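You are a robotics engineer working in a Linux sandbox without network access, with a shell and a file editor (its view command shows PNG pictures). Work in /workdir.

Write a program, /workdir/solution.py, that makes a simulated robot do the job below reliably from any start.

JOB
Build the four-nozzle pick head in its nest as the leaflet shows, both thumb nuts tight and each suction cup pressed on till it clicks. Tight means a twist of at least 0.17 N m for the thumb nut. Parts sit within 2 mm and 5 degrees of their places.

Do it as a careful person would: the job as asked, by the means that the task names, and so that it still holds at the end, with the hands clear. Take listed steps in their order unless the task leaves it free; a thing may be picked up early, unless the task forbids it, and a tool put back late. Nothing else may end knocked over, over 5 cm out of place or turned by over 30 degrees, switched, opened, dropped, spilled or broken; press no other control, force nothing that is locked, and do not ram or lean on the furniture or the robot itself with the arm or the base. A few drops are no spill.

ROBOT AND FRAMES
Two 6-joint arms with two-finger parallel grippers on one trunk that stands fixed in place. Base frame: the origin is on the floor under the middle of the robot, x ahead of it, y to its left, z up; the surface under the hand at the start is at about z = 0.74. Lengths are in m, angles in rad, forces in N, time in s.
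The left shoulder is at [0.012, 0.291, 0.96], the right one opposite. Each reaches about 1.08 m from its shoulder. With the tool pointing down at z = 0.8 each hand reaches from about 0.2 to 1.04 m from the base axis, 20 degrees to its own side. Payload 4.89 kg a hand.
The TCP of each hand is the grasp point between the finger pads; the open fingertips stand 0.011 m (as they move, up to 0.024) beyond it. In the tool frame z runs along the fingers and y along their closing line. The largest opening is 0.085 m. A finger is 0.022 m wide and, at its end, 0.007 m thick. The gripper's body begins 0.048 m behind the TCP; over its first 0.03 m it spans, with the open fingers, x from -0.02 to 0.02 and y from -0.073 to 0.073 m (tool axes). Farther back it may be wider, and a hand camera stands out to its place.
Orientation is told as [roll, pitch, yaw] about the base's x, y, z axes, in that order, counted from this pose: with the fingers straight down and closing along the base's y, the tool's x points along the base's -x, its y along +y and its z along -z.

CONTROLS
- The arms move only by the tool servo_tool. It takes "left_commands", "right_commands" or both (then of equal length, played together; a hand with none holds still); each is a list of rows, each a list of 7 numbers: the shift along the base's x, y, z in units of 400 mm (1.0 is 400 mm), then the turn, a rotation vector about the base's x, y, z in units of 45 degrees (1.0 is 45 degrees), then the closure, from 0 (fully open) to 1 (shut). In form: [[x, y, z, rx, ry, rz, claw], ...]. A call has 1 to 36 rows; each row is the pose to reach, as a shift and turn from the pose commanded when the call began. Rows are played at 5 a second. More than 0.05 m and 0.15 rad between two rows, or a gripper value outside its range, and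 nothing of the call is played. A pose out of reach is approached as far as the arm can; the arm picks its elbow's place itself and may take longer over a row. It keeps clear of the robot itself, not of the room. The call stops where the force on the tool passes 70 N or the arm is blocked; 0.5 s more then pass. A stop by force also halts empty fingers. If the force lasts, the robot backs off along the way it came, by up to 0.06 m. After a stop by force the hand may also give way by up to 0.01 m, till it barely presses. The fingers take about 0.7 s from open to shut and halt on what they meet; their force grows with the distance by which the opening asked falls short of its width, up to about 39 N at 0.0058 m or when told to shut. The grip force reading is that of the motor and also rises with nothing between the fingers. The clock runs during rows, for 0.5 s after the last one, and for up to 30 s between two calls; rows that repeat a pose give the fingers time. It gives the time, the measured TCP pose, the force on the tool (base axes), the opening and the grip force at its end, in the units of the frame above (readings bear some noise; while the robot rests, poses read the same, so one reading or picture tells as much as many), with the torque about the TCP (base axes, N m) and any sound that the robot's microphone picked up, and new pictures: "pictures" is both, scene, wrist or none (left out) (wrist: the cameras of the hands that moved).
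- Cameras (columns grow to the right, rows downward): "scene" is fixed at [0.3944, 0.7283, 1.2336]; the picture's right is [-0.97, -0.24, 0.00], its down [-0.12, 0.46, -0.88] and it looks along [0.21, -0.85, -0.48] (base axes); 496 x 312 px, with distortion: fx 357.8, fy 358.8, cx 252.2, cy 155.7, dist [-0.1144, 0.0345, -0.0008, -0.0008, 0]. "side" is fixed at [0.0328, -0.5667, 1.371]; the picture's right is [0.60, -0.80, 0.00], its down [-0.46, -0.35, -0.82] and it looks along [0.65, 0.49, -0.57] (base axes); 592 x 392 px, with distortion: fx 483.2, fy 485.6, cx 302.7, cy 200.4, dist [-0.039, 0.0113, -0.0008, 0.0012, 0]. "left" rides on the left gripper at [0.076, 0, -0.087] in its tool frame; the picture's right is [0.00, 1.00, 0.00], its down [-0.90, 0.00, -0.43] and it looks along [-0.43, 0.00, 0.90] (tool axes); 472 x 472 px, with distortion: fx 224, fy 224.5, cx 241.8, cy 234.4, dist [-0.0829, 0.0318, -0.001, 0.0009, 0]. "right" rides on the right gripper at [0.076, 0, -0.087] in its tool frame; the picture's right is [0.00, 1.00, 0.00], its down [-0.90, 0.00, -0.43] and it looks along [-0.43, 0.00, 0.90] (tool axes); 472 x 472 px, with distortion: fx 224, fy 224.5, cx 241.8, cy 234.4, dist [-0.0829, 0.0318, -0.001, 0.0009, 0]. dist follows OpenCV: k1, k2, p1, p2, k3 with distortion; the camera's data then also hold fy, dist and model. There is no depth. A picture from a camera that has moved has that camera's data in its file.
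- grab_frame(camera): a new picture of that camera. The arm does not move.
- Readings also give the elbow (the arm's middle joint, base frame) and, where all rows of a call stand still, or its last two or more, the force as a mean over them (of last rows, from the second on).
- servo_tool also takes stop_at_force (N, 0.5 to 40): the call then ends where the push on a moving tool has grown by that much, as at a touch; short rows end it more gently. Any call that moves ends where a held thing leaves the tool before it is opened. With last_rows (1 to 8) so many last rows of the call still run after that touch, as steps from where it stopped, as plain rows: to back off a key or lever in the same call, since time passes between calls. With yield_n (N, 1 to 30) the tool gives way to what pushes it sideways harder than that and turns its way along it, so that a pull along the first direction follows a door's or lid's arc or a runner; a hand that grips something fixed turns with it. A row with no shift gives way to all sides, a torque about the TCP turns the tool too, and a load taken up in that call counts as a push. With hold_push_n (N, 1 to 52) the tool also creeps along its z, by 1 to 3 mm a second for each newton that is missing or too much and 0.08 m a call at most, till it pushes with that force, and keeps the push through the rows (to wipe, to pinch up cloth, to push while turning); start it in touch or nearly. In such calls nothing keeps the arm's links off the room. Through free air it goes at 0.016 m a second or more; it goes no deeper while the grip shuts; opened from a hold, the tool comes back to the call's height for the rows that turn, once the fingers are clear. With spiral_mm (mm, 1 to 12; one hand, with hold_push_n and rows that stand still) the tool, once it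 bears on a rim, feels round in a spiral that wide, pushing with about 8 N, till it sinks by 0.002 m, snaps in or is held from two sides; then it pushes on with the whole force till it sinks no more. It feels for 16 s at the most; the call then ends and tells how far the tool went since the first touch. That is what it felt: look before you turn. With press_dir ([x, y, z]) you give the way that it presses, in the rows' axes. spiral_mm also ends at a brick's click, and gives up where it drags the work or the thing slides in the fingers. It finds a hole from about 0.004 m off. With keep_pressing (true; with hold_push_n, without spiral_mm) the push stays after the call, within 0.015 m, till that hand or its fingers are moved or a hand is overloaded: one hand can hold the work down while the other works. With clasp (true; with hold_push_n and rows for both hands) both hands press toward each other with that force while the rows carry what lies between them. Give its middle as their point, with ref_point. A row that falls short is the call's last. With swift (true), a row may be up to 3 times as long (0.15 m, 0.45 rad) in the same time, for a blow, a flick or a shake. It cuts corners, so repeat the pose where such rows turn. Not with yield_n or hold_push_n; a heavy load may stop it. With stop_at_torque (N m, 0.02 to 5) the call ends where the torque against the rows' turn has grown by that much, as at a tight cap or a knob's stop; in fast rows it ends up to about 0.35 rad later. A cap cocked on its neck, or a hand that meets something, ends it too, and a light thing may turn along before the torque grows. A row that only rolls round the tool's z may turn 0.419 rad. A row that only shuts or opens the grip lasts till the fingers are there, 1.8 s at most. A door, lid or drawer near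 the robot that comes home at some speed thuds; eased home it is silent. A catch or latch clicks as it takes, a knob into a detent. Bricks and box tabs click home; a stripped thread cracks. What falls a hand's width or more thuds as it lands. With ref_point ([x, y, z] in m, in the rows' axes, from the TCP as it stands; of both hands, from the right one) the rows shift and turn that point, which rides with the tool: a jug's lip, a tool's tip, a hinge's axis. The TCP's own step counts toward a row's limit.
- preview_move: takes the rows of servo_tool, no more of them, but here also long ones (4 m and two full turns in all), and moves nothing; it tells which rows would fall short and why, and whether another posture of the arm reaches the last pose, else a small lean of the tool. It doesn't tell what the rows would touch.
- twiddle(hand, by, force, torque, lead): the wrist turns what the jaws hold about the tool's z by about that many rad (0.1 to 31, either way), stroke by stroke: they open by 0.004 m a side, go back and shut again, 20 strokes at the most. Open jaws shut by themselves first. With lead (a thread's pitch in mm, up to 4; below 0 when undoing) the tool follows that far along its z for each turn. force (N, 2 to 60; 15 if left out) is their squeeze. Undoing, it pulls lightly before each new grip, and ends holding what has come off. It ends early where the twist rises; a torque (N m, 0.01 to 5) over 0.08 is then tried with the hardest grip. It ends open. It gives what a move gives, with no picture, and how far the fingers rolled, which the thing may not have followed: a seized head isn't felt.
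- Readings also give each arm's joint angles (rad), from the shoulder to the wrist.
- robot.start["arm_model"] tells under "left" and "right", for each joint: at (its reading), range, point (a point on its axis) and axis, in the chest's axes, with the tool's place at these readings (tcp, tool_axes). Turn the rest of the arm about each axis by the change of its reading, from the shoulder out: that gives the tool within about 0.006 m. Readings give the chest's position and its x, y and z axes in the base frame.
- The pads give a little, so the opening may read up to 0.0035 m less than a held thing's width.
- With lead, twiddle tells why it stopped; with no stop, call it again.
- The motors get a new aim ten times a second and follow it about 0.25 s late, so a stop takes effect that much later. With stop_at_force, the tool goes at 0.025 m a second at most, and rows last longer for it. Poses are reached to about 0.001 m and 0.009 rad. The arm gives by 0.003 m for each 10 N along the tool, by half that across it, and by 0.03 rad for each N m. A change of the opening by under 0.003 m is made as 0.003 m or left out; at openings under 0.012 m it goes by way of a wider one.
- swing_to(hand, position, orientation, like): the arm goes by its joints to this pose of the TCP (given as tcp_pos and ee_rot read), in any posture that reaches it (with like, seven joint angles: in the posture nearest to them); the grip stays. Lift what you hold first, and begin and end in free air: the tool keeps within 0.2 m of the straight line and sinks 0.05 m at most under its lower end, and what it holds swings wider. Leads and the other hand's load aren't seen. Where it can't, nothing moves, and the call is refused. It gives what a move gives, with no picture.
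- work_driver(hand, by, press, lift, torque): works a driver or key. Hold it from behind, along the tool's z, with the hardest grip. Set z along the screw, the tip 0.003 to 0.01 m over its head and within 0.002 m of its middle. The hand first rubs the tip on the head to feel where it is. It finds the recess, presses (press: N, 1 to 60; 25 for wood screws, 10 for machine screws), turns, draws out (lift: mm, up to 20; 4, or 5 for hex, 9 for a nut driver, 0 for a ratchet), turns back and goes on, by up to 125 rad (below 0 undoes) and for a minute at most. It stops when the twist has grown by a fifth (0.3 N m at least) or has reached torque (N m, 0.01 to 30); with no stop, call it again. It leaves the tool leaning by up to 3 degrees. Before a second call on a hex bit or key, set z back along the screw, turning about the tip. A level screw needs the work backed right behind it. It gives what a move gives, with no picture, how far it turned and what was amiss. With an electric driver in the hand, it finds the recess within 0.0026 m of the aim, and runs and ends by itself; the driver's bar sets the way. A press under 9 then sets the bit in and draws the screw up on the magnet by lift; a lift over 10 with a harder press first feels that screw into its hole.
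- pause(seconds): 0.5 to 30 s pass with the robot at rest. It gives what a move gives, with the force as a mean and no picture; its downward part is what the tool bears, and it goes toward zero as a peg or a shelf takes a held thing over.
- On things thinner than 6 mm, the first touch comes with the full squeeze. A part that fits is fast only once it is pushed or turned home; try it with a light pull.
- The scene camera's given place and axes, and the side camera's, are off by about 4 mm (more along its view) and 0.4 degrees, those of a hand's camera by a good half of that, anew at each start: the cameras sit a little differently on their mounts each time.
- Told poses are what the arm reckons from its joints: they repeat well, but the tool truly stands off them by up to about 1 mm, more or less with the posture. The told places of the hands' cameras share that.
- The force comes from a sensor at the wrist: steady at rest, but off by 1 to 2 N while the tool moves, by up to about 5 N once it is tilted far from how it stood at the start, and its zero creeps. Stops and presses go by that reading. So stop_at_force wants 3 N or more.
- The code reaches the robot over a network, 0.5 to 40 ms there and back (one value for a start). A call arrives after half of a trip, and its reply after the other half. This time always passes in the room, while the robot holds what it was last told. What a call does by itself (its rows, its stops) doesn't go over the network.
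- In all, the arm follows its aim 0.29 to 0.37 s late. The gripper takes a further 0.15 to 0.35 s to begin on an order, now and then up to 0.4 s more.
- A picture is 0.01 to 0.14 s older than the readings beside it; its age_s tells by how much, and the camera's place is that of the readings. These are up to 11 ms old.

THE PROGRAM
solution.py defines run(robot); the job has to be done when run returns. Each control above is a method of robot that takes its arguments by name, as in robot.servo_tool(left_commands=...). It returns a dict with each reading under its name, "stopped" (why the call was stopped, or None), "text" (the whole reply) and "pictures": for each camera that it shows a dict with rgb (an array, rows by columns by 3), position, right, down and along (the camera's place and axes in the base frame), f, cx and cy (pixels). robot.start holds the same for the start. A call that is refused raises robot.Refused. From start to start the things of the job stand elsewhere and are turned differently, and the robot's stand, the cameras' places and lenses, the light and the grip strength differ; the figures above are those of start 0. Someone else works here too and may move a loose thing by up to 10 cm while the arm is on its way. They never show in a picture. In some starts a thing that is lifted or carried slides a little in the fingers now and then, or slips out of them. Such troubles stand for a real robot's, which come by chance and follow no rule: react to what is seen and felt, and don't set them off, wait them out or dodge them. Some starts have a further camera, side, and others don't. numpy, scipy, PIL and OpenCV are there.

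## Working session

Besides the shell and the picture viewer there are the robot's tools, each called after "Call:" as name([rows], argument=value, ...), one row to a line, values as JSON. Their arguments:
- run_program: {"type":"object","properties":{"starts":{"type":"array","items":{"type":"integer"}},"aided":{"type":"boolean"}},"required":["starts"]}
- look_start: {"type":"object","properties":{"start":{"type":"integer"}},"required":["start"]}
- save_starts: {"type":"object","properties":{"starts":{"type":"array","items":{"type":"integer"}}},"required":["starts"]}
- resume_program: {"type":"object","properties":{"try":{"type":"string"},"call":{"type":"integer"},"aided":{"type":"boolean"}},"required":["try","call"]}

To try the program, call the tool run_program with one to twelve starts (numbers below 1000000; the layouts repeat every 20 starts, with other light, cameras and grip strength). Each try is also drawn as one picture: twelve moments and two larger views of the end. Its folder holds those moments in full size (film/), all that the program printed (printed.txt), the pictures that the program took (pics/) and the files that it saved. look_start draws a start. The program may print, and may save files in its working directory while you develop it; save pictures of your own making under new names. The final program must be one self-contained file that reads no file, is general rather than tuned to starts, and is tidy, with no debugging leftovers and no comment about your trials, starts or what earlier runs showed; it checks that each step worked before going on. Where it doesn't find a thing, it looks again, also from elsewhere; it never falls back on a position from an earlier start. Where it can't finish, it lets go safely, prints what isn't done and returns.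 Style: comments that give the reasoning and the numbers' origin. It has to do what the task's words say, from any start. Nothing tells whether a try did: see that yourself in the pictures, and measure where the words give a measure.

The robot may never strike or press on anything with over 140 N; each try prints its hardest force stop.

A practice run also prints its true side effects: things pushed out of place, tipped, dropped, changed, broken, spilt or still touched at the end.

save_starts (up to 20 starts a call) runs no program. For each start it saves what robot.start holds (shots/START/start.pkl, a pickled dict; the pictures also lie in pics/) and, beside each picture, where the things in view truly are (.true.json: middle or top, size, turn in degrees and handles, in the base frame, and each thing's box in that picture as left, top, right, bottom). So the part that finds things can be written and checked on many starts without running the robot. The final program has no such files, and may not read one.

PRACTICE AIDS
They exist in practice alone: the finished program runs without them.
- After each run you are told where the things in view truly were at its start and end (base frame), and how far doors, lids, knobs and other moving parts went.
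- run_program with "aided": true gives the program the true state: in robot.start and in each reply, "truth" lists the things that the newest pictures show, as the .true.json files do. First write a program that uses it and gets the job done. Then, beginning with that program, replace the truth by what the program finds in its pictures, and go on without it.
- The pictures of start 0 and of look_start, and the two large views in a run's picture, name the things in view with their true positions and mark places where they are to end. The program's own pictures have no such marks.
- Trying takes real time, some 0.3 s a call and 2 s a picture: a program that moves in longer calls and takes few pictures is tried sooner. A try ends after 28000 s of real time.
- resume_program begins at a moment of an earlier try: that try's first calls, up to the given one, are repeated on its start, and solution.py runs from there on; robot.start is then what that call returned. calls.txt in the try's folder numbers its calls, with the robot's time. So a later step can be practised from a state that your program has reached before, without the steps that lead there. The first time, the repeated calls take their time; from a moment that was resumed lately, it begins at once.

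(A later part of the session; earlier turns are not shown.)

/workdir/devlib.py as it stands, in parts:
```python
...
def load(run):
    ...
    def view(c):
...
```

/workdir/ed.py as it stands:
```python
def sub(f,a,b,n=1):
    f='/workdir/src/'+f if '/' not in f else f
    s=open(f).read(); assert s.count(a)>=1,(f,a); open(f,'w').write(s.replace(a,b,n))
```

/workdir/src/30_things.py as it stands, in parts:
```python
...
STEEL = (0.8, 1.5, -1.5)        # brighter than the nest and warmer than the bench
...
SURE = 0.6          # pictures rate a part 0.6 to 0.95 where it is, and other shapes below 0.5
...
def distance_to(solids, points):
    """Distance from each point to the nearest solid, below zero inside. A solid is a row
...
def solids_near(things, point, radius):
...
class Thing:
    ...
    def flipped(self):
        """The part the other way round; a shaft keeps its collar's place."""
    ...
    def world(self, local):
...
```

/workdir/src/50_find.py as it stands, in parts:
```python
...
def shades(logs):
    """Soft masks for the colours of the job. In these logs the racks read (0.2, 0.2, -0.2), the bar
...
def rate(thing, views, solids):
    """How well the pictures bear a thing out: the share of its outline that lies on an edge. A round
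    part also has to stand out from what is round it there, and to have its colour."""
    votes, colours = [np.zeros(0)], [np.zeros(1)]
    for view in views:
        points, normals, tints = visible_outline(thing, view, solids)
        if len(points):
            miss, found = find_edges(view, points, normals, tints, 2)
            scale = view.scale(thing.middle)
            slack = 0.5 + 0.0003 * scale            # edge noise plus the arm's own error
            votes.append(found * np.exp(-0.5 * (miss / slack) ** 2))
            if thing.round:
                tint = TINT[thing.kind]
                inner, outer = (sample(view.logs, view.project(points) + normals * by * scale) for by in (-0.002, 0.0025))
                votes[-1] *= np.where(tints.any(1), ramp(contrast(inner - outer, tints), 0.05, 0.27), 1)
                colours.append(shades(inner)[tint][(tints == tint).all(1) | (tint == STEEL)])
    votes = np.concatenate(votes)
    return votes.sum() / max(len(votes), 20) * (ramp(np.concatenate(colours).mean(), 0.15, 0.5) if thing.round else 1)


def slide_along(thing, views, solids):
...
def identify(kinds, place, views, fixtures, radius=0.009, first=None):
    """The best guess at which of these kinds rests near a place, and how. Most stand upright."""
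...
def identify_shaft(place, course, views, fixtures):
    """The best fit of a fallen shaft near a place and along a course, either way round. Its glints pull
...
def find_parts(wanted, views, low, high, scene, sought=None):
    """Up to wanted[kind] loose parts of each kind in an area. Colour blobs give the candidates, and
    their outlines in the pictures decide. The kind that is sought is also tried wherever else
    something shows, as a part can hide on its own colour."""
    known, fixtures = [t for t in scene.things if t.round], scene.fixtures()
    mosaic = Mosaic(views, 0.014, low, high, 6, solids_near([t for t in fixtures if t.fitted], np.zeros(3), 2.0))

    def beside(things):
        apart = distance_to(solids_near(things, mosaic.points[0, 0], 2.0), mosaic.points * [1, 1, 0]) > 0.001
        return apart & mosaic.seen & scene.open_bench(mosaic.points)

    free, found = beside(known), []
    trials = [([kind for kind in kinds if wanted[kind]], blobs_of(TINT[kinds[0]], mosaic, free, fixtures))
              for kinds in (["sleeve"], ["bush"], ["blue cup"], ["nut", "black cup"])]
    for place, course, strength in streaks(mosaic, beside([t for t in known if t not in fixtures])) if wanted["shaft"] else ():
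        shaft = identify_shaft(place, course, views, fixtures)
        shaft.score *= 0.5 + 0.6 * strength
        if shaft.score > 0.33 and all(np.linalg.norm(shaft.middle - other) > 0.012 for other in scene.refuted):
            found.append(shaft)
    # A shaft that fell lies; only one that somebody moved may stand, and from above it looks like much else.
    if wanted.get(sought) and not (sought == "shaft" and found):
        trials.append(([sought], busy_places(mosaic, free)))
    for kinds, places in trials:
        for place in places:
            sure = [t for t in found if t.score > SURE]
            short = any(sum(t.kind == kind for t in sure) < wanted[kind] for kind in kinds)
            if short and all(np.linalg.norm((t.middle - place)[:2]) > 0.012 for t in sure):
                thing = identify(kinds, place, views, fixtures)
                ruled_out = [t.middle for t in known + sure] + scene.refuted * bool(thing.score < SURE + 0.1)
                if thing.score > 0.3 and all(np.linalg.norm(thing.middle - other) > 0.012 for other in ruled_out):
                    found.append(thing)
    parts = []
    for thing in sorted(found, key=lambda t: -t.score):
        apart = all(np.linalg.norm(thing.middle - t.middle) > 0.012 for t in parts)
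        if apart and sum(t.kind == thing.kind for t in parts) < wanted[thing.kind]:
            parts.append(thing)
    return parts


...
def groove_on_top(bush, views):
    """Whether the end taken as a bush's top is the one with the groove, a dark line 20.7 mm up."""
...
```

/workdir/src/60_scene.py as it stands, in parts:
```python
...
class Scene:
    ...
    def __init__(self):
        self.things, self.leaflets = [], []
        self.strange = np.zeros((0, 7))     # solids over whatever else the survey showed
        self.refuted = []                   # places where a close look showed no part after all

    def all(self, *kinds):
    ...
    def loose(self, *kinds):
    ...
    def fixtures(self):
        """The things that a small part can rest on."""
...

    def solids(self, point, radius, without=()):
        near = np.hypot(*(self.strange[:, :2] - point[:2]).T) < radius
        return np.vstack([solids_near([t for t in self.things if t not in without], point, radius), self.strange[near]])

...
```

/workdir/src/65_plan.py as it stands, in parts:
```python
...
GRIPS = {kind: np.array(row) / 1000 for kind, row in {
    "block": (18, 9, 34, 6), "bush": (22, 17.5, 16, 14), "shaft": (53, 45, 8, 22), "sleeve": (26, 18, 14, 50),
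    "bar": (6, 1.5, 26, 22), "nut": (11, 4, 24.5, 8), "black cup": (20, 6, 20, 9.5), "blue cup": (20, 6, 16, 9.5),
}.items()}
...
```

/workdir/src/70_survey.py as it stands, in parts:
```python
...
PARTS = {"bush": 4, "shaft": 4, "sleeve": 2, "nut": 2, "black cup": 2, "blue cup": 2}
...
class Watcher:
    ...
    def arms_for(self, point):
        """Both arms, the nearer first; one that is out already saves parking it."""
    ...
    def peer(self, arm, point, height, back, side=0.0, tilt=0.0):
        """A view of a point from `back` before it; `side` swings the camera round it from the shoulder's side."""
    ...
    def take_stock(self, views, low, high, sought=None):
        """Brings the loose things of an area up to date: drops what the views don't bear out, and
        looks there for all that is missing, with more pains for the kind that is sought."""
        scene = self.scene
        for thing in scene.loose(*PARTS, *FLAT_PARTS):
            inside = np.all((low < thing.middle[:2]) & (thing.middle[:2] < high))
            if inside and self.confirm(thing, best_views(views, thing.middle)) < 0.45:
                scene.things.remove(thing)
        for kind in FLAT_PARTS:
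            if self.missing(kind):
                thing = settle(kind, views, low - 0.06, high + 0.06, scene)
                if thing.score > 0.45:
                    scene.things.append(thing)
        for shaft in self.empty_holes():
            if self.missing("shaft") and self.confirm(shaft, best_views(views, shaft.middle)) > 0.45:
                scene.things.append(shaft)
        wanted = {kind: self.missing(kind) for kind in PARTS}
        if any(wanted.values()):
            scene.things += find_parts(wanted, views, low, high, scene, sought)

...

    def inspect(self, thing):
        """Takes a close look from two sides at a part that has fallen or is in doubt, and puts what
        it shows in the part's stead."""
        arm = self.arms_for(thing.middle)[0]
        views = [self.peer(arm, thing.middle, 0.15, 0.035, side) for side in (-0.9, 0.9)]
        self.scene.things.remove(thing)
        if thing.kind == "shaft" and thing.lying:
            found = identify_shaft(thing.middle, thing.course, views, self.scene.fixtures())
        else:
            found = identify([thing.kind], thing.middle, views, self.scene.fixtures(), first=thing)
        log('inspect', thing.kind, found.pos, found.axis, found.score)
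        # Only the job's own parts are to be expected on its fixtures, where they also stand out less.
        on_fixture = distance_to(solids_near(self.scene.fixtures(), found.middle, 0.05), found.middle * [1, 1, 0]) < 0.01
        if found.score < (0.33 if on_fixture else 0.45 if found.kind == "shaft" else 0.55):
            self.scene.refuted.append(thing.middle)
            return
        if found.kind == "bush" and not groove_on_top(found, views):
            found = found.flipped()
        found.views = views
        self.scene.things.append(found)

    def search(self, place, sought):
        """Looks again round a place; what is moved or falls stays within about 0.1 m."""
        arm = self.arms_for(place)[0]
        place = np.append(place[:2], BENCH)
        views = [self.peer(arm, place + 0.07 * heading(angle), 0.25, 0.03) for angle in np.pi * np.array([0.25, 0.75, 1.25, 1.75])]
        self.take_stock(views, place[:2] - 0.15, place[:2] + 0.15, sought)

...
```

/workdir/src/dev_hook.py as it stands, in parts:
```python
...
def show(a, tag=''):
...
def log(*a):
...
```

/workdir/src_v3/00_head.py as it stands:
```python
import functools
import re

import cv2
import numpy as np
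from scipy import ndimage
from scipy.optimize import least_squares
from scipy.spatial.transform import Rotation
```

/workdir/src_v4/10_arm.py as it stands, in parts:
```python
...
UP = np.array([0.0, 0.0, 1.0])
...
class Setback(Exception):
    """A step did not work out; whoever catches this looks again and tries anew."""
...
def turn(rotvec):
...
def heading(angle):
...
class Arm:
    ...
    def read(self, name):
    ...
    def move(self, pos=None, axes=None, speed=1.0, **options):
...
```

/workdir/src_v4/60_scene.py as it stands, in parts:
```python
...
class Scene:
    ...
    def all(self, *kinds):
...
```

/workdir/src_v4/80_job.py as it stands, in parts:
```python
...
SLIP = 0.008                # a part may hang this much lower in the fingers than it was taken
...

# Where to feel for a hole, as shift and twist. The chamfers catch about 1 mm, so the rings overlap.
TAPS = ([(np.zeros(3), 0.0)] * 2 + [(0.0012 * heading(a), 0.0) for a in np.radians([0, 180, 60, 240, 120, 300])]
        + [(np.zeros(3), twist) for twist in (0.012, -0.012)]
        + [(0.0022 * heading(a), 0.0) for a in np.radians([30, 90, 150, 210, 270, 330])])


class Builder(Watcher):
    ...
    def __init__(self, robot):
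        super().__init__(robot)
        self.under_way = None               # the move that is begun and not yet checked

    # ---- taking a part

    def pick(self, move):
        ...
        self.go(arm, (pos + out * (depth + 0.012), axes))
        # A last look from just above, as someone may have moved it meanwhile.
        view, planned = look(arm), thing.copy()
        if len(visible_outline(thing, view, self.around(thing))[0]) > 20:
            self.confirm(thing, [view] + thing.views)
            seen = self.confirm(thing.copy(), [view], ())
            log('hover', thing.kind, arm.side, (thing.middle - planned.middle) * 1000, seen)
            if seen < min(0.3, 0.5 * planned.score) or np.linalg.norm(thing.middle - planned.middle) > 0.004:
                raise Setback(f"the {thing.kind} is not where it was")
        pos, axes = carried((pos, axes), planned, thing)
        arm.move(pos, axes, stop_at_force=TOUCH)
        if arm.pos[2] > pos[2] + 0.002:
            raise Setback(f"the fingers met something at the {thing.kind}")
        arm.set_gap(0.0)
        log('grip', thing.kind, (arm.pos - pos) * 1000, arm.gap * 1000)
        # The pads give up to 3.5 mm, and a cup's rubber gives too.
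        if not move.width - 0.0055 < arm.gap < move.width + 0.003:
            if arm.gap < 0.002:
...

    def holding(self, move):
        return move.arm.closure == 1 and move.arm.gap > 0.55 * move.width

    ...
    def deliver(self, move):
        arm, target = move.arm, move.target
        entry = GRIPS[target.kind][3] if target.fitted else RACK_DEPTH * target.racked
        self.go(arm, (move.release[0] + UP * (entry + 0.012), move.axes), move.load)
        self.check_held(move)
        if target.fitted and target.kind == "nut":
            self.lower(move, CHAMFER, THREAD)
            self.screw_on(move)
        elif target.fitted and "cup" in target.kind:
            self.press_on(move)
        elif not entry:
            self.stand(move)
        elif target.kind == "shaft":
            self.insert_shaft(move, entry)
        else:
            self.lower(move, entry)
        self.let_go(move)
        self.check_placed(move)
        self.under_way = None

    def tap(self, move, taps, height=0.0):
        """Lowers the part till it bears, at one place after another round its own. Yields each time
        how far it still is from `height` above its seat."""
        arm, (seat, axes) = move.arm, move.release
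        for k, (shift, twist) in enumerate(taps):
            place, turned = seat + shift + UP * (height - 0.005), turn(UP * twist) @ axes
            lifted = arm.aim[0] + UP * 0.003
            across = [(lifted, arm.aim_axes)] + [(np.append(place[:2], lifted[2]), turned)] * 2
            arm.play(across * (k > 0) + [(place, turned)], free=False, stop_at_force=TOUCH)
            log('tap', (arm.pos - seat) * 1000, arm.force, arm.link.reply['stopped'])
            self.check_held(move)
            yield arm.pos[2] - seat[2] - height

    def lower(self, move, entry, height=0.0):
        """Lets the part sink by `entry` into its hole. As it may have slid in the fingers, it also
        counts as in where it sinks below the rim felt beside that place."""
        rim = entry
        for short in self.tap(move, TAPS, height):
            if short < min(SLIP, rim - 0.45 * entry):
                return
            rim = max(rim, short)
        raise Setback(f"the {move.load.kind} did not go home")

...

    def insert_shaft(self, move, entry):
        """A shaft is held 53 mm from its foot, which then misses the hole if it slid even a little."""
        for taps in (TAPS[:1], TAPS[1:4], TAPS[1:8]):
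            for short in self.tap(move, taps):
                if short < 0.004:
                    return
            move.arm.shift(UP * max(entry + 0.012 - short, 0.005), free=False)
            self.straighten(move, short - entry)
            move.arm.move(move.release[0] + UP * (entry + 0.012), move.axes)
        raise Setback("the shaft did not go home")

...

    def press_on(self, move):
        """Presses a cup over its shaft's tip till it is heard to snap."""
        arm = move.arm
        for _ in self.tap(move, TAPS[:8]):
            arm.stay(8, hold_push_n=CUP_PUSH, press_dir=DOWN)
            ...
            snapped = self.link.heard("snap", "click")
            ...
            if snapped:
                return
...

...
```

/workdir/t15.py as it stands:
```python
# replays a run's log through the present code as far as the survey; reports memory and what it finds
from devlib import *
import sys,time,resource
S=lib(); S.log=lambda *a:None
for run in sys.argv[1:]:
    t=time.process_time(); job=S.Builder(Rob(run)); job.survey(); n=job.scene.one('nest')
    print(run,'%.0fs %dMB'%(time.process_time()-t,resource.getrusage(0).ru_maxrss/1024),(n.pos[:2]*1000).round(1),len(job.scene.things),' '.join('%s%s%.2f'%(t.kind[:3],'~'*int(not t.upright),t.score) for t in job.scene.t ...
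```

View /workdir/v/a.png

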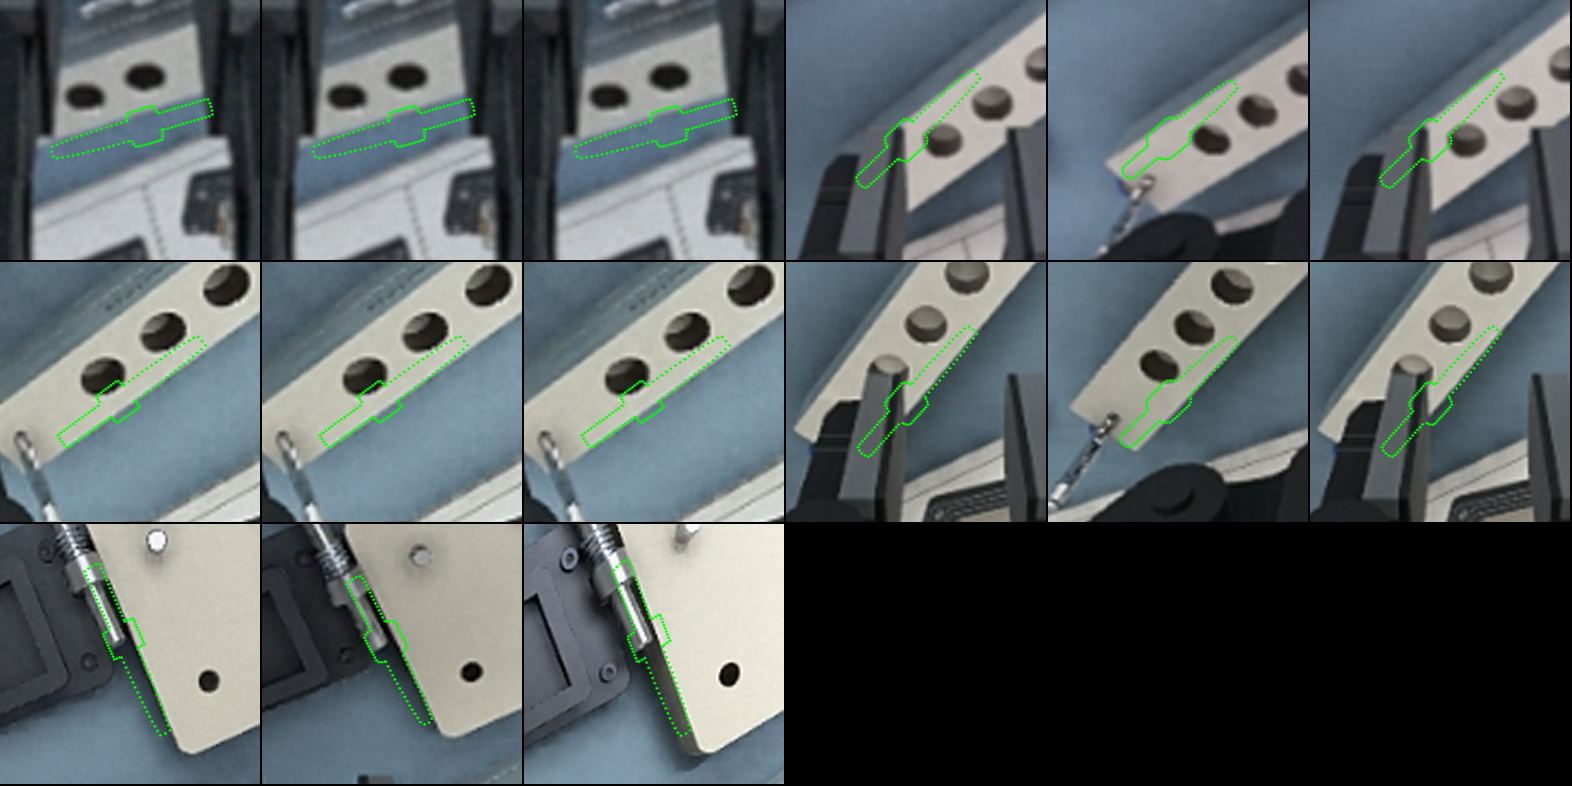

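```bash
cd /workdir && python3 - <<'E'
from ed import sub
sub('50_find.py','''                colours.append(shades(inner)[tint][(tints == tint).all(1) | (tint == STEEL)])
''','''                colours.append(shades(inner)[tint][(tints == tint).all(1) | (tint == STEEL)])
            if thing.kind == "shaft" and thing.lying:
                # Any straight edge would do for one of its sides, so both have to show.
                votes[-1] *= 1 - np.sum((votes[-1] @ normals / (votes[-1].sum() + 1e-6)) ** 2)
''')
E
(python3 t40.py 2005 'shaft_4*_0[59]?' > v/o1.txt &  python3 t40.py x 'shaft_[56]*_0[59]?' > v/o2.txt; wait); cat v/o1.txt v/o2.txt
```

```text
149 8.0mm 0.54 0.63 r0.20  F: 0.38,0.47,r0.03 0.26,0.43,r0.26 11s
190 1.1mm 0.43 0.86 r0.79 | 6.3mm 0.46 0.54 r0.11  F: 0.44,0.54,r0.02 0.23,0.45,r0.35 9s
241 0.7mm 0.44 0.58 r0.86  F: 0.18,0.58,r0.53 0.40,0.47,r-0.07 12s
346 1.3mm 0.53 0.49 r0.74  F: 0.13,0.50,r0.45 0.35,0.53,r0.22 10s
shaft_41_055 3.1mm 0.46 0.75 r0.36  F: 0.32,0.47,r0.25 0.29,0.49,r0.56 8s
shaft_41_097 1.7mm 0.52 0.78 r0.38 | 0.7mm 0.72 0.95 r0.97 | 1.1mm 0.74 0.87 r0.86  F: 0.28,0.58,r0.29 0.22,0.49,r0.62 10s
shaft_44_055 1.7mm 0.76 0.95 r0.92  F: 0.31,0.45,r0.51 0.41,0.48,r0.31 8s
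shaft_44_097 0.7mm 0.65 0.72 r0.85 | 1.6mm 0.76 0.93 r0.82 | 1.2mm 0.65 0.88 r0.82 | 1.8mm 0.78 0.99 r0.97  F: 0.30,0.54,r0.59 9s
shaft_47_055 0.6mm 0.56 0.99 r0.79  F: 0.03,0.46,r0.45 0.30,0.51,r0.37 5s
shaft_47_097 1.4mm 0.53 0.96 r0.77 | 0.9mm 0.69 0.68 r0.79 | 0.7mm 0.57 0.68 r0.59  F: 0.29,0.57,r0.48 0.25,0.54,r0.64 9s
shaft_52_055 0.8mm 0.61 0.79 r0.71  F: 0.44,0.69,r0.00 0.32,0.62,r0.55 6s
shaft_52_097 1.0mm 0.40 0.93 r0.79 | 1.1mm 0.59 0.87 r0.77 | 1.1mm 0.58 0.82 r0.73 | 0.5mm 0.48 0.74 r0.69  F: 0.45,0.65,r0.31 0.31,0.56,r0.40 7s
shaft_56_055   F:  0s
shaft_56_097 1.4mm 0.76 1.00 r0.98 | 1.4mm 0.74 0.97 r0.95  F: 0.34,0.51,r0.61 8s
shaft_57_055 17.6mm 0.49 0.56 r-0.08  F: 0.22,0.62,r0.48 0.28,0.48,r0.20 10s
shaft_57_097 2.2mm 0.53 0.88 r0.67 | 1.5mm 0.57 0.66 r0.64 | 1.3mm 0.74 0.95 r0.94 | 1.0mm 0.49 0.59 r0.20  F: 0.29,0.62,r0.18 0.29,0.58,r0.49 10s
shaft_58_055 1.7mm 0.43 0.91 r0.60  F: 0.36,0.55,r0.39 0.21,0.50,r0.61 10s
shaft_58_097 4.5mm 0.31 0.89 r0.63 | 1.2mm 0.56 0.89 r0.76 | 0.8mm 0.63 0.85 r0.65 | 0.8mm 0.60 0.79 r0.72  F: 0.24,0.58,r0.39 0.23,0.59,r0.60 11s
shaft_65_055 1.2mm 0.65 0.97 r0.80  F: 0.32,0.65,r0.49 0.49,0.45,r0.43 8s
shaft_65_098 1.1mm 0.79 0.87 r0.79 | 1.3mm 0.56 0.95 r0.80 | 2.8mm 0.58 0.54 r0.62  F: 0.00,0.44,r0.50 0.28,0.69,r0.42 9s
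```

```bash
cd /workdir && python3 - <<'E'
from ed import sub
s=open('src/80_job.py').read()
a=s.index('    def insert_shaft'); b=s.index('    def press_on')
s=s[:a]+s[b:]
open('src/80_job.py','w').write(s)
sub('80_job.py','''        elif target.kind == "shaft":
            self.insert_shaft(move, entry)
''','')
sub('80_job.py','''# Where to feel for a hole, as shift and twist. The chamfers catch about 1 mm, so the rings overlap.
TAPS = ([(np.zeros(3), 0.0)] * 2 + [(0.0012 * heading(a), 0.0) for a in np.radians([0, 180, 60, 240, 120, 300])]
        + [(np.zeros(3), twist) for twist in (0.012, -0.012)]
        + [(0.0022 * heading(a), 0.0) for a in np.radians([30, 90, 150, 210, 270, 330])])
''','''# Where to feel for a hole, as shift, twist and lean. The chamfers catch about 1 mm, so the rings overlap.
TAPS = ([(0.0, 0.0, 0.0)] * 2 + [(0.0012 * heading(a), 0.0, 0.0) for a in np.radians([0, 180, 60, 240, 120, 300])]
        + [(0.0, twist, 0.0) for twist in (0.012, -0.012)]
        + [(0.0022 * heading(a), 0.0, 0.0) for a in np.radians([30, 90, 150, 210, 270, 330])])
# A shaft is held 53 mm from its foot. If it has swung between the pads, the hand has to lean as far the
# other way; two degrees move the foot by 1.9 mm.
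SWINGS = [(0.0, 0.0, lean) for lean in np.radians([0, 3, -3, 5, -5, 1.5, -1.5, 7, -7, 4, -4, 0])] + TAPS[2:8]
''')
sub('80_job.py','''        arm, (seat, axes) = move.arm, move.release
        for k, (shift, twist) in enumerate(taps):
            place, turned = seat + shift + UP * (height - 0.005), turn(UP * twist) @ axes
            lifted = arm.aim[0] + UP * 0.003
            across = [(lifted, arm.aim_axes)] + [(np.append(place[:2], lifted[2]), turned)] * 2
''','''        arm, (seat, axes), (cover, _, _, entry) = move.arm, move.release, GRIPS[move.load.kind]
        for k, (shift, twist, lean) in enumerate(taps):
            swing, pads = turn(axes[:, 1] * lean), move.target.world(UP * cover)
            place, turned = pads + swing @ (seat - pads) + shift + UP * (height - 0.005), turn(UP * twist) @ swing @ axes
            lifted = arm.aim[0] + UP * 0.003
            if lean:
                lifted[2] = max(lifted[2], seat[2] + entry + SLIP)
            across = [(lifted, arm.aim_axes)] + [(np.append(place[:2], lifted[2]), turned)] * 2
''')
sub('80_job.py','for short in self.tap(move, TAPS, height):','for short in self.tap(move, SWINGS if move.load.kind == "shaft" else TAPS, height):')
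sub('80_job.py',"log('tap', (arm.pos - seat) * 1000,","log('tap', round(np.degrees(lean), 1), (arm.pos - seat) * 1000,")
sub('80_job.py','''                raise Setback(f"the {thing.kind} is not where it was")
''','''                self.doubt(planned)
                thing.pos, thing.axes = planned.pos, planned.axes
''')
sub('80_job.py','''    def holding(self, move):''','''    def doubt(self, thing):
        """Asks for a search, unless one has found the thing again at this very place: steel and black
        rubber can be hard to see from a slanting hand."""
        if all(np.linalg.norm(thing.middle - place) > 0.003 for place in self.doubted):
            self.doubted.append(thing.middle)
            raise Setback(f"the {thing.kind} is not where it was")

    def holding(self, move):''')
sub('80_job.py','''        self.under_way = None               # the move that is begun and not yet checked
''','''        self.under_way = None               # the move that is begun and not yet checked
        self.doubted = []                   # places where a last look failed to show the part
''')
# hunches
sub('60_scene.py','''        self.refuted = []                   # places where a close look showed no part after all
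''','''        self.hunches = []                   # the next best guesses of the last search
        self.refuted = []                   # places where a close look showed no part after all
''')
sub('60_scene.py','''    def solids(self, point, radius, without=()):''','''    def refute(self, thing):
        """Gives up a thing that isn't there, for the next best guess of its kind."""
        self.things.remove(thing)
        self.refuted.append(thing.middle)
        self.hunches = [t for t in self.hunches if np.linalg.norm(t.middle - thing.middle) > 0.012]
        for hunch in [t for t in self.hunches if t.kind == thing.kind][:1]:
            self.things.append(hunch)

    def solids(self, point, radius, without=()):''')
sub('50_find.py','''    parts = []
    for thing in sorted(found, key=lambda t: -t.score):
        apart = all(np.linalg.norm(thing.middle - t.middle) > 0.012 for t in parts)
        if apart and sum(t.kind == thing.kind for t in parts) < wanted[thing.kind]:
            parts.append(thing)
    return parts
''','''    parts, hunches = [], []
    for thing in sorted(found, key=lambda t: -t.score):
        if all(np.linalg.norm(thing.middle - t.middle) > 0.012 for t in parts):
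            (parts if sum(t.kind == thing.kind for t in parts) < wanted[thing.kind] else hunches).append(thing)
    return parts, hunches
''')
sub('50_find.py','''    """Up to wanted[kind] loose parts of each kind in an area. Colour blobs give the candidates, and
    their outlines in the pictures decide. The kind that is sought is also tried wherever else
    something shows, as a part can hide on its own colour."""''','''    """Up to wanted[kind] loose parts of each kind in an area, and the runners-up. Colour blobs give the
    candidates, and their outlines in the pictures decide. The kind that is sought is also tried
    wherever else something shows, as a part can hide on its own colour."""''')
sub('50_find.py','if shaft.score > 0.33 and all','if shaft.score > 0.27 and all')
sub('70_survey.py','''            scene.things += find_parts(wanted, views, low, high, scene, sought)''','''            parts, scene.hunches = find_parts(wanted, views, low, high, scene, sought)
            scene.things += parts''')
sub('80_job.py','''                self.scene.things.remove(thing)
                self.scene.refuted.append(thing.middle)
''','''                self.scene.refute(thing)
''')
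s=open('src/70_survey.py').read()
a=s.index('    def inspect'); b=s.index('    def search(')
s=s[:a]+'''    def inspect(self, thing):
        """Takes a close look from two sides at a part that has fallen or is in doubt, and puts what
        it shows in the part's stead. A standing shaft only shows its shape in a slanting view."""
        scene, arm, standing = self.scene, self.arms_for(thing.middle)[0], thing.kind == "shaft" and not thing.lying
        views = [self.peer(arm, thing.middle, 0.15, 0.035 + 0.08 * standing, side, -0.25 * standing) for side in (-0.9, 0.9)]
        if thing.kind == "shaft" and thing.lying:
            found = identify_shaft(thing.middle, thing.course, views, scene.fixtures())
        else:
            found = identify([thing.kind], thing.middle, views, scene.fixtures(), first=thing)
        log('inspect', thing.kind, found.pos, found.axis, found.score)
        # Only the job's own parts are to be expected on its fixtures, where they also stand out less.
        on_fixture = distance_to(solids_near(scene.fixtures(), found.middle, 0.05), found.middle * [1, 1, 0]) < 0.01
        enough = 0.5 if standing else 0.33 if on_fixture else 0.42 if found.kind == "shaft" else 0.55
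        known = any(t is not thing and np.linalg.norm(t.middle - found.middle) < 0.012 for t in scene.all(thing.kind))
        if known or found.score < enough:
            return scene.refute(thing)
        if found.kind == "bush" and not groove_on_top(found, views):
            found = found.flipped()
        found.views = views
        scene.things[scene.things.index(thing)] = found

'''+s[b:]
open('src/70_survey.py','w').write(s)
E
grep -n "def complete_stock" -A12 src/70_survey.py
```

```text
101:    def complete_stock(self):
102-        """Makes sure of every part before the block covers the nest, where a dark one may hide."""
103-        for attempt in (1, 2, 3):
104-            for thing in self.scene.loose(*PARTS):
105-                if thing.in_doubt and thing.score < SURE:
106-                    self.inspect(thing)
107-            lacking = [kind for kind in (*PARTS, *FLAT_PARTS) if self.missing(kind)]
108-            if not lacking or attempt == 3:
109-                return
110-            self.search_all(attempt, lacking[0])
111-
112-    def missing(self, kind):
113-        return PARTS.get(kind, 1) - len(self.scene.all(kind))
```

```bash
cd /workdir && python3 - <<'E'
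from ed import sub
sub('60_scene.py','''        """Gives up a thing that isn't there, for the next best guess of its kind."""
        self.things.remove(thing)
        self.refuted.append(thing.middle)
        self.hunches = [t for t in self.hunches if np.linalg.norm(t.middle - thing.middle) > 0.012]
        for hunch in [t for t in self.hunches if t.kind == thing.kind][:1]:
            self.things.append(hunch)
''','''        self.things.remove(thing)
        self.refuted.append(thing.middle)
        self.hunches = [t for t in self.hunches if np.linalg.norm(t.middle - thing.middle) > 0.012]

    def follow_hunch(self, kind):
        for hunch in [t for t in self.hunches if t.kind == kind][:1]:
            self.hunches.remove(hunch)
            self.things.append(hunch)
''')
sub('70_survey.py','''            return scene.refute(thing)
''','''            scene.refute(thing)
            return scene.follow_hunch(thing.kind)
''')
sub('70_survey.py','''            for thing in self.scene.loose(*PARTS):
                if thing.in_doubt and thing.score < SURE:
                    self.inspect(thing)
''','''            while doubtful := [t for t in self.scene.loose(*PARTS) if t.in_doubt and t.score < SURE]:
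                self.inspect(doubtful[0])
''')
E
cat exp9.py; cat t32.py; python3 --version; ./build.sh main_dev.py; python3 t15.py 019_start103 019_start2005
```

```text
def run(robot):
    job = Builder(Logged(robot)); start = int(re.findall(r'start(\d+)', os.getcwd())[0])
    restore(job, '016_start%d' % start, {1116: 155, 1110: 131}[start])
    L, R = job.arms
    for a in job.arms: a.take_over()
    L.closure = 1.0
    v = look(L); log('own', L.pos, L.gap)
    p = L.pos - UP * 0.03
    yaw = 0.35; tilt = -0.7; ax = tool_axes(yaw, tilt); along = ax @ CAMERA_AXES[:, 2]
    pose = camera_at(p - along * 0.22, yaw, tilt)
    log('pose', pose[0], R.reaches(*pose))
    R.move(pose[0] + [-0.08, -0.05, 0.03], pose[1]); R.move(*pose); look(R)
    print('done')
import re,glob,sys
# all first taps: height above seat, by kind
for f in sorted(sum([glob.glob('/workdir/runs/%s*/dev.txt'%a) for a in sys.argv[1:]],[])):
    out=[];kind=None;n=0;aside=''
    for l in open(f):
        if 'ASIDE' in l: aside='*'
        m=re.match(r'#(\d+) (?:\d+s )?hover (.*?) (?:left|right)',l)
        if m: kind=m[2];n=0;out.append(aside+kind[:3]+':');aside=''
        m=re.match(r'#(\d+) (?:\d+s )?tap \[\s*(\S+)\s+(\S+)\s+(\S+?)\s*\]',l)
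        if m and kind:
            if n<4: out[-1]+=('%.0f'%float(m[4]) if n==0 else ',%.0f'%float(m[4]))
            if n==1: out[-1]='#'+m[1]+out[-1]
            n+=1
        if 'PRINT' in l and out:
            out[-1]+='S' if 'sabot' in l else 'D' if 'left the tool' in l or 'slipped' in l else 'H' if 'go home' in l else 'P' if 'plain' in l else 'M' if 'not where' in l else '?' if 'again' in l else ''; n=9
    print(f.split('/')[3][1:],' '.join(out).replace('-0','0'))
Python 3.13.15
019_start103 10s 263MB [605.1 -10.1] 21 nes0.62 rac0.97 sha0.94 blo0.95 bar0.88 sha0.65 sha0.64 sha0.65
019_start2005 13s 263MB [705.1 -60.1] 21 nes0.61 sha0.97 rac0.99 blo0.94 bar0.93 sha0.69 sha0.69 sha0.62 sha0.60
```

```bash
cd /workdir && cat build.sh && wc -l src/* solution.py main_dev.py && ls runs | tail -15
```

```text
#!/bin/bash
# build.sh [exp file]: dev build
cd /workdir; cat src/[0-9]*.py src/dev_hook.py $1 > solution.py; python3 -m py_compile solution.py
    11 src/00_head.py
   222 src/10_arm.py
   108 src/20_view.py
   226 src/30_things.py
   122 src/40_fit.py
   367 src/50_find.py
   141 src/60_scene.py
   202 src/65_plan.py
   188 src/70_survey.py
   373 src/80_job.py
    42 src/dev_hook.py
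  2041 solution.py
    39 main_dev.py
  4082 total
016_start1113
016_start1116
016_start114
017_start1116
018_start1110
019_start103
019_start104
019_start106
019_start108
019_start1107
019_start1110
019_start1116
019_start2005
019_start2014
019_start2017
```

```bash
cd /workdir && cat src/00_head.py src/10_arm.py src/20_view.py
```

```text
import contextlib
import functools
import itertools
import re

import cv2
import numpy as np
from scipy import ndimage
from scipy.optimize import least_squares
from scipy.spatial.transform import Rotation

# ---------------------------------------------------------------- arm and gripper

TOOL_DOWN = np.diag([-1.0, 1.0, -1.0])      # the tool's axes at zero roll, pitch and yaw
UP = np.array([0.0, 0.0, 1.0])
FULL_GAP = 0.0853

# Link lengths, from robot.start["arm_model"] turned back to zero readings.
SIDE_OFFSET, UPPER_ARM, FOREARM, WRIST_LINK, HAND_LENGTH = 0.134, 0.425, 0.392, 0.100, 0.242


class Setback(Exception):
    """A step did not work out; whoever catches this looks again and tries anew."""


def unit(v):
    return v / np.maximum(np.linalg.norm(v, axis=-1, keepdims=True), 1e-12)


def cross(a, b):
    return np.array([a[1] * b[2] - a[2] * b[1], a[2] * b[0] - a[0] * b[2], a[0] * b[1] - a[1] * b[0]])


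def wrap(angle, period=2 * np.pi):
    return (angle + period / 2) % period - period / 2


def turn(rotvec):
    return cv2.Rodrigues(np.asarray(rotvec, float))[0]


def heading(angle):
    return np.array([np.cos(angle), np.sin(angle), 0.0])


def swing_onto(a, b):
    """The shortest turn, as a rotation vector, that takes direction a to direction b."""
    normal = cross(a, b)
    return unit(normal) * np.arctan2(np.linalg.norm(normal), a @ b)


def tool_axes(yaw, tilt=0.0):
    """The tool turned by yaw and leaning about its closing line; tilt > 0 lifts the camera."""
    return turn(UP * yaw) @ turn([0.0, tilt, 0.0]) @ TOOL_DOWN


def tip_reach(gap):
    """How far the fingertips stand beyond the TCP: they swing on 57.5 mm parallel links,
    from 11 mm when open to 24 mm when shut."""
    return np.sqrt(0.0575 ** 2 - (gap / 2 - 0.0057) ** 2) - 0.0333


def hand_boxes(gap):
    """The hand's outline as boxes (x from, x to, y from, y to, z from, z to) in the tool frame:
    pads, their backing, knuckles and links, then body, flange, connector box and camera."""
    half, tip = gap / 2, tip_reach(gap)
    finger = [(-0.011, 0.011, half, half + 0.008, tip - 0.038, tip),
              (-0.008, 0.008, half + 0.008, half + 0.013, tip - 0.038, tip - 0.006),
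              (-0.014, 0.014, half, half + 0.022, tip - 0.050, tip - 0.038),
              (-0.020, 0.020, half / 2, half + 0.033, tip - 0.075, tip - 0.044),
              (-0.020, 0.020, 0.0, 0.055 + half / 2, -0.095, -0.048)]
    mirrored = [(a, b, -d, -c, e, f) for a, b, c, d, e, f in finger]
    return np.array(finger + mirrored + [(-0.038, 0.038, -0.038, 0.038, -0.200, -0.100),
                                         (-0.056, -0.030, -0.018, 0.018, -0.125, -0.082),
                                         (0.062, 0.100, -0.016, 0.016, -0.120, -0.084)])


class Link:
    """The connection to the robot; it keeps the newest readings for both arms."""

    def __init__(self, robot):
        self.robot, self.reply = robot, robot.start

    def call(self, control, **arguments):
        reply = getattr(self.robot, control)(**arguments)
        if "clock" in reply:
            self.reply = reply
        return reply

    def heard(self, *sounds):
        """Whether the microphone picked up one of these sounds in the last call."""
        return any(sound in line for line in re.findall(r"heard: (.*)", self.reply["text"]) for sound in sounds)


class Arm:
    """One arm. Its poses are in the work frame: the told pose plus `offset`, which the
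    calibration finds so that both arms agree on where the bench and the nest are."""

    def __init__(self, link, side):
        start = link.robot.start
        self.link, self.side = link, side
        self.sign = 1.0 if side == "left" else -1.0
        self.base = np.add(start["chest position"], start["arm_model"][side]["point"][0])
        self.offset = np.zeros(3)
        self.mount = np.zeros(6)            # the camera's turn and shift from its told place
        self.camera_bias = []               # told camera place less the one the told TCP implies
        self.take_over()

    def read(self, name):
        return np.array(self.link.reply[f"{self.side}_{name}"], float)

    pos = property(lambda self: self.read("tcp_pos") + self.offset)
    axes = property(lambda self: Rotation.from_euler("xyz", self.read("ee_rot")).as_matrix() @ TOOL_DOWN)
    gap = property(lambda self: float(self.read("finger_gap")))
    force = property(lambda self: self.read("contact_force"))
    aim = property(lambda self: (self.told_aim + self.offset, self.aim_axes))

    def posture(self, pos, axes):
        """Elbow-up inverse kinematics: spare reach, the last joint's angle, the elbow, the first
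        wrist joint, the wrist's centre and the direction of the parallel joint axes."""
        wrist = pos - HAND_LENGTH * axes[:, 2]
        w = wrist - self.base
        swing = np.arctan2(w[1], w[0]) + np.arcsin(self.sign * SIDE_OFFSET / max(np.hypot(w[0], w[1]), 0.14))
        out, across = heading(swing), heading(swing + np.pi / 2)
        link = unit(cross(axes[:, 2], across))
        w = w - WRIST_LINK * link
        far, high = w @ out, w[2]
        span = np.hypot(far, high)
        bend = np.arccos(np.clip((span ** 2 - UPPER_ARM ** 2 - FOREARM ** 2) / (2 * UPPER_ARM * FOREARM), -1, 1))
        lean = np.arctan2(far, high) - np.arctan2(FOREARM * np.sin(bend), UPPER_ARM + FOREARM * np.cos(bend))
        elbow = self.base + UPPER_ARM * (np.sin(lean) * out + np.cos(lean) * UP)
        roll = np.arctan2(cross(axes[:, 0], link) @ axes[:, 2], -link @ axes[:, 0])
        spare = min(UPPER_ARM + FOREARM - span, span - 0.2)
        return spare, roll, elbow, self.base + far * out + high * UP, wrist, across

    def reaches(self, pos, axes, spare=0.004):
        """The last joint ends at 3.05 rad; 2.85 leaves room for corrections."""
        left, roll = self.posture(pos, axes)[:2]
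        return left > spare and abs(roll) < 2.85

    # Rows count from the commanded pose, which is not told. The joints stick and slip by about
    # 0.5 mm round it, so it is reckoned from the rows sent, and readings only mend it on average.

    def take_over(self):
        """Goes on from how hand and fingers stand, after a control that moved them by itself."""
        self.closure = float(np.clip(1 - self.gap / FULL_GAP, 0, 1))
        self.lose_track()

    def lose_track(self, turned=True):
        self.told_aim, self.sightings = self.read("tcp_pos"), 0
        if turned:
            self.aim_axes = self.axes

    def arrived(self, pose, free):
        self.told_aim, self.aim_axes = pose[0] - self.offset, pose[1]
        if free:
            miss = self.read("tcp_pos") - self.told_aim
            twist = Rotation.from_matrix(self.axes @ self.aim_axes.T).as_rotvec()
            if np.linalg.norm(miss) > 0.0025 or np.linalg.norm(twist) > 0.02:
                self.sightings = 0
            self.sightings += 1
            share = max(1 / self.sightings, 0.15)
            self.told_aim = self.told_aim + share * miss
            self.aim_axes = turn(twist * (share if np.linalg.norm(twist) > 0.012 else 0.1)) @ self.aim_axes

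    def line(self, start, end, speed=1.0, count=None):
        """Poses along an eased straight line. The wrist rolls the way that stays inside its range."""
        swing = swing_onto(start[1][:, 2], end[1][:, 2])
        spin = Rotation.from_matrix((turn(swing) @ start[1]).T @ end[1]).as_rotvec()[2]
        spin += 2 * np.pi * np.round((self.posture(*end)[1] - self.posture(*start)[1] - spin) / (2 * np.pi))
        # The easing peaks at 1.25 times the mean step; rows may be 0.05 m and 0.15 rad apart.
        need = max(np.linalg.norm(end[0] - start[0]) / 0.038, np.hypot(np.linalg.norm(swing), spin) / 0.115)
        count = count or max(1, int(np.ceil(need / speed)))
        s = np.arange(1, count + 1) / count
        s = s - 0.25 * np.sin(2 * np.pi * s) / (2 * np.pi)
        return [(start[0] + k * (end[0] - start[0]), turn(k * swing) @ start[1] @ turn(UP * k * spin)) for k in s]

    def split(self, start, end):
        """One step as one row, or as several where it is too long for one."""
        angle = np.linalg.norm(cv2.Rodrigues(end[1] @ start[1].T)[0])
        return [end] if np.linalg.norm(end[0] - start[0]) < 0.049 and angle < 0.147 else self.line(start, end)

    def rows(self, poses):
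        pos, axes = self.aim
        return {f"{self.side}_commands": [
            [*map(float, (p - pos) / 0.4),
             *map(float, Rotation.from_matrix(a @ axes.T).as_rotvec() / (np.pi / 4)), self.closure]
            for p, a in poses]}

    def play(self, poses, free=True, **options):
        """Plays poses, 20 rows a call so that none turns by half a turn. Returns why it stopped.
        `free` says that the move ends in free air."""
        poses = [pose for a, b in zip([self.aim] + poses, poses) for pose in self.split(a, b)]
        for i in range(0, len(poses), 20):
            part = poses[i:i + 20]
            turning = not np.allclose(part[-1][1], self.aim_axes, atol=0.01)
            stopped = self.link.call("servo_tool", **self.rows(part), **options)["stopped"]
            if stopped or "hold_push_n" in options:
                self.lose_track(turning)
                return stopped
            self.arrived(part[-1], free)
        return None

    def move(self, pos=None, axes=None, speed=1.0, **options):
        end = (self.aim[0] if pos is None else np.asarray(pos, float), self.aim_axes if axes is None else axes)
        return self.play(self.line(self.aim, end, speed), **options)

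    def shift(self, by, speed=1.0, **options):
        return self.move(self.aim[0] + by, None, speed, **options)

    def stay(self, rows=1, **options):
        return self.play([self.aim] * rows, free=False, **options)

    def set_gap(self, gap):
        self.closure = float(np.clip(1 - gap / FULL_GAP, 0, 1))
        self.stay()


def move_both(arms, ends):
    """Both hands at once, for the survey."""
    count = max(len(arm.line(arm.aim, end)) for arm, end in zip(arms, ends))
    lines = [arm.line(arm.aim, end, count=count) for arm, end in zip(arms, ends)]
    for i in range(0, count, 20):
        rows = {}
        for arm, line in zip(arms, lines):
            rows.update(arm.rows(line[i:i + 20]))
        stopped = arms[0].link.call("servo_tool", **rows)["stopped"]
        for arm, line in zip(arms, lines):
            arm.lose_track() if stopped else arm.arrived(line[i:i + 20][-1], True)
        if stopped:
            return


# ---------------------------------------------------------------- pictures

BENCH = 0.740
CAMERA_PLACE = np.array([0.0756, 0.0, -0.0868])     # in the tool frame
CAMERA_AXES = np.array([[0.0, -0.9029, -0.4299], [1.0, 0.0, 0.0], [0.0, -0.4299, 0.9029]])  # right, down, along
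BOX_CORNERS = np.array([[i, j, k] for i in (0, 1) for j in (2, 3) for k in (4, 5)])


def ramp(x, low, high):
    return np.clip((x - low) / (high - low), 0, 1)


def sample(image, uv, outside=0.0):
    """Bilinear values of an image at pixel places of any shape."""
    flat = np.asarray(uv, np.float32).reshape(-1, 2)
    grid = np.resize(flat, (len(flat) // 256 + 1, 256, 2))
    values = cv2.remap(image, grid, None, cv2.INTER_LINEAR, borderValue=(outside,) * 3)
    return values.reshape(-1, *image.shape[2:])[:len(flat)].reshape(uv.shape[:-1] + image.shape[2:])


def fill_hull(image, uv, value=1):
    hull = cv2.convexHull(np.round(np.clip(uv, -5000, 5000) * 16).astype(np.int32))
    cv2.fillConvexPoly(image, hull, value, cv2.LINE_8, 4)


class View:
    """One picture of a hand camera, with its geometry and its colours relative to the bench."""

    def __init__(self, arm, picture):
        self.arm, self.gap = arm, arm.gap
        self.rgb = np.ascontiguousarray(picture["rgb"], np.uint8)
        self.focal = np.array([picture["f"], picture.get("fy", picture["f"])], float)
        self.middle = np.array([picture["cx"], picture["cy"]], float)
        self.dist = np.array(picture.get("dist", np.zeros(5)), float)
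        self.told_axes = Rotation.from_matrix(np.array([picture[k] for k in ("right", "down", "along")]).T).as_matrix()
        # The told camera places carry one steady shift against the told TCP, which is taken out.
        self.told_place = np.array(picture["position"], float)
        self.tool_axes = self.told_axes @ CAMERA_AXES.T
        arm.camera_bias.append(self.told_place - self.tool_axes @ CAMERA_PLACE - arm.read("tcp_pos"))
        self.refresh()
        self.clear = self.beside_hand()
        self.read_colours()

    def refresh(self):
        """Applies the arm's present calibration."""
        arm = self.arm
        told = self.told_place - np.mean(arm.camera_bias[:16], axis=0) + arm.offset
        self.tool_pos = told - self.tool_axes @ CAMERA_PLACE
        self.axes = self.told_axes @ turn(arm.mount[:3])
        self.place = told + self.tool_axes @ arm.mount[3:]

    def project(self, points):
        """Pixel places; points behind the lens or far outside its field land far off the picture."""
        p = (points - self.place) @ self.axes
        depth = np.maximum(p[..., 2], 1e-3)
        x, y = np.clip(p[..., 0] / depth, -3, 3), np.clip(p[..., 1] / depth, -3, 3)
        k1, k2, p1, p2, _ = self.dist
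        r2 = x * x + y * y
        k = 1 + r2 * (k1 + k2 * r2)
        bent = np.stack([x * k + 2 * p1 * x * y + p2 * (r2 + 2 * x * x),
                         y * k + p1 * (r2 + 2 * y * y) + 2 * p2 * x * y], -1)
        return bent * self.focal + self.middle

    def normals(self, points, out, up):
        """Outward normals, in the picture, of edges that run square to `out` and `up`."""
        uv = self.project(points)
        normals = unit(self.project(points + 1e-4 * np.cross(up, out)) - uv)[:, ::-1] * [1, -1]
        return normals * np.sign(np.sum((self.project(points + 1e-4 * out) - uv) * normals, 1))[:, None]

    def scale(self, point):
        """Pixels per metre at a point."""
        return self.focal[0] / max((point - self.place) @ self.axes[:, 2], 0.01)

    def sees(self, points):
        return sample(self.clear, self.project(np.asarray(points, float))) > 0.99

    def beside_hand(self):
        """1 where the picture shows the room, 0 on the hand. The margin covers the camera's mount
        being unknown at first."""
        hand = np.zeros(self.rgb.shape[:2], np.uint8)
        for box in hand_boxes(self.gap)[:10]:
            fill_hull(hand, self.project(self.tool_pos + box[BOX_CORNERS] @ self.tool_axes.T))
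        margin = 2 if self.arm.mount.any() else 10
        hand = cv2.dilate(hand, cv2.getStructuringElement(cv2.MORPH_ELLIPSE, (2 * margin + 1,) * 2))
        hand[[0, 1, -2, -1]] = hand[:, [0, 1, -2, -1]] = 1
        return (1 - hand).astype(np.float32)

    def read_colours(self):
        """Log ratios to the bench's light blue, which take out exposure and colour cast:
        `light` (green), `red` (red over green) and `blue` (blue over green)."""
        logs = np.log(cv2.GaussianBlur(self.rgb.astype(np.float32), (0, 0), 0.6) + 6)
        light, red, blue = logs[..., 1], logs[..., 0] - logs[..., 1], logs[..., 2] - logs[..., 1]
        bench = (self.clear > 0) & (blue - red > 0.17) & (blue - red < 0.65) & (blue > 0.02) & (light > np.log(60))
        if bench.sum() < 2000:
            bench = self.clear > 0
        self.logs = np.dstack([c - np.median(c[bench]) for c in (light, red, blue)])


def look(arm):
    return View(arm, arm.link.call("grab_frame", camera=arm.side)["pictures"][arm.side])


def camera_at(place, yaw, tilt=0.0):
    """The tool pose that puts the camera at a place."""
    axes = tool_axes(yaw, tilt)
    return np.asarray(place, float) - axes @ CAMERA_PLACE, axes
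```

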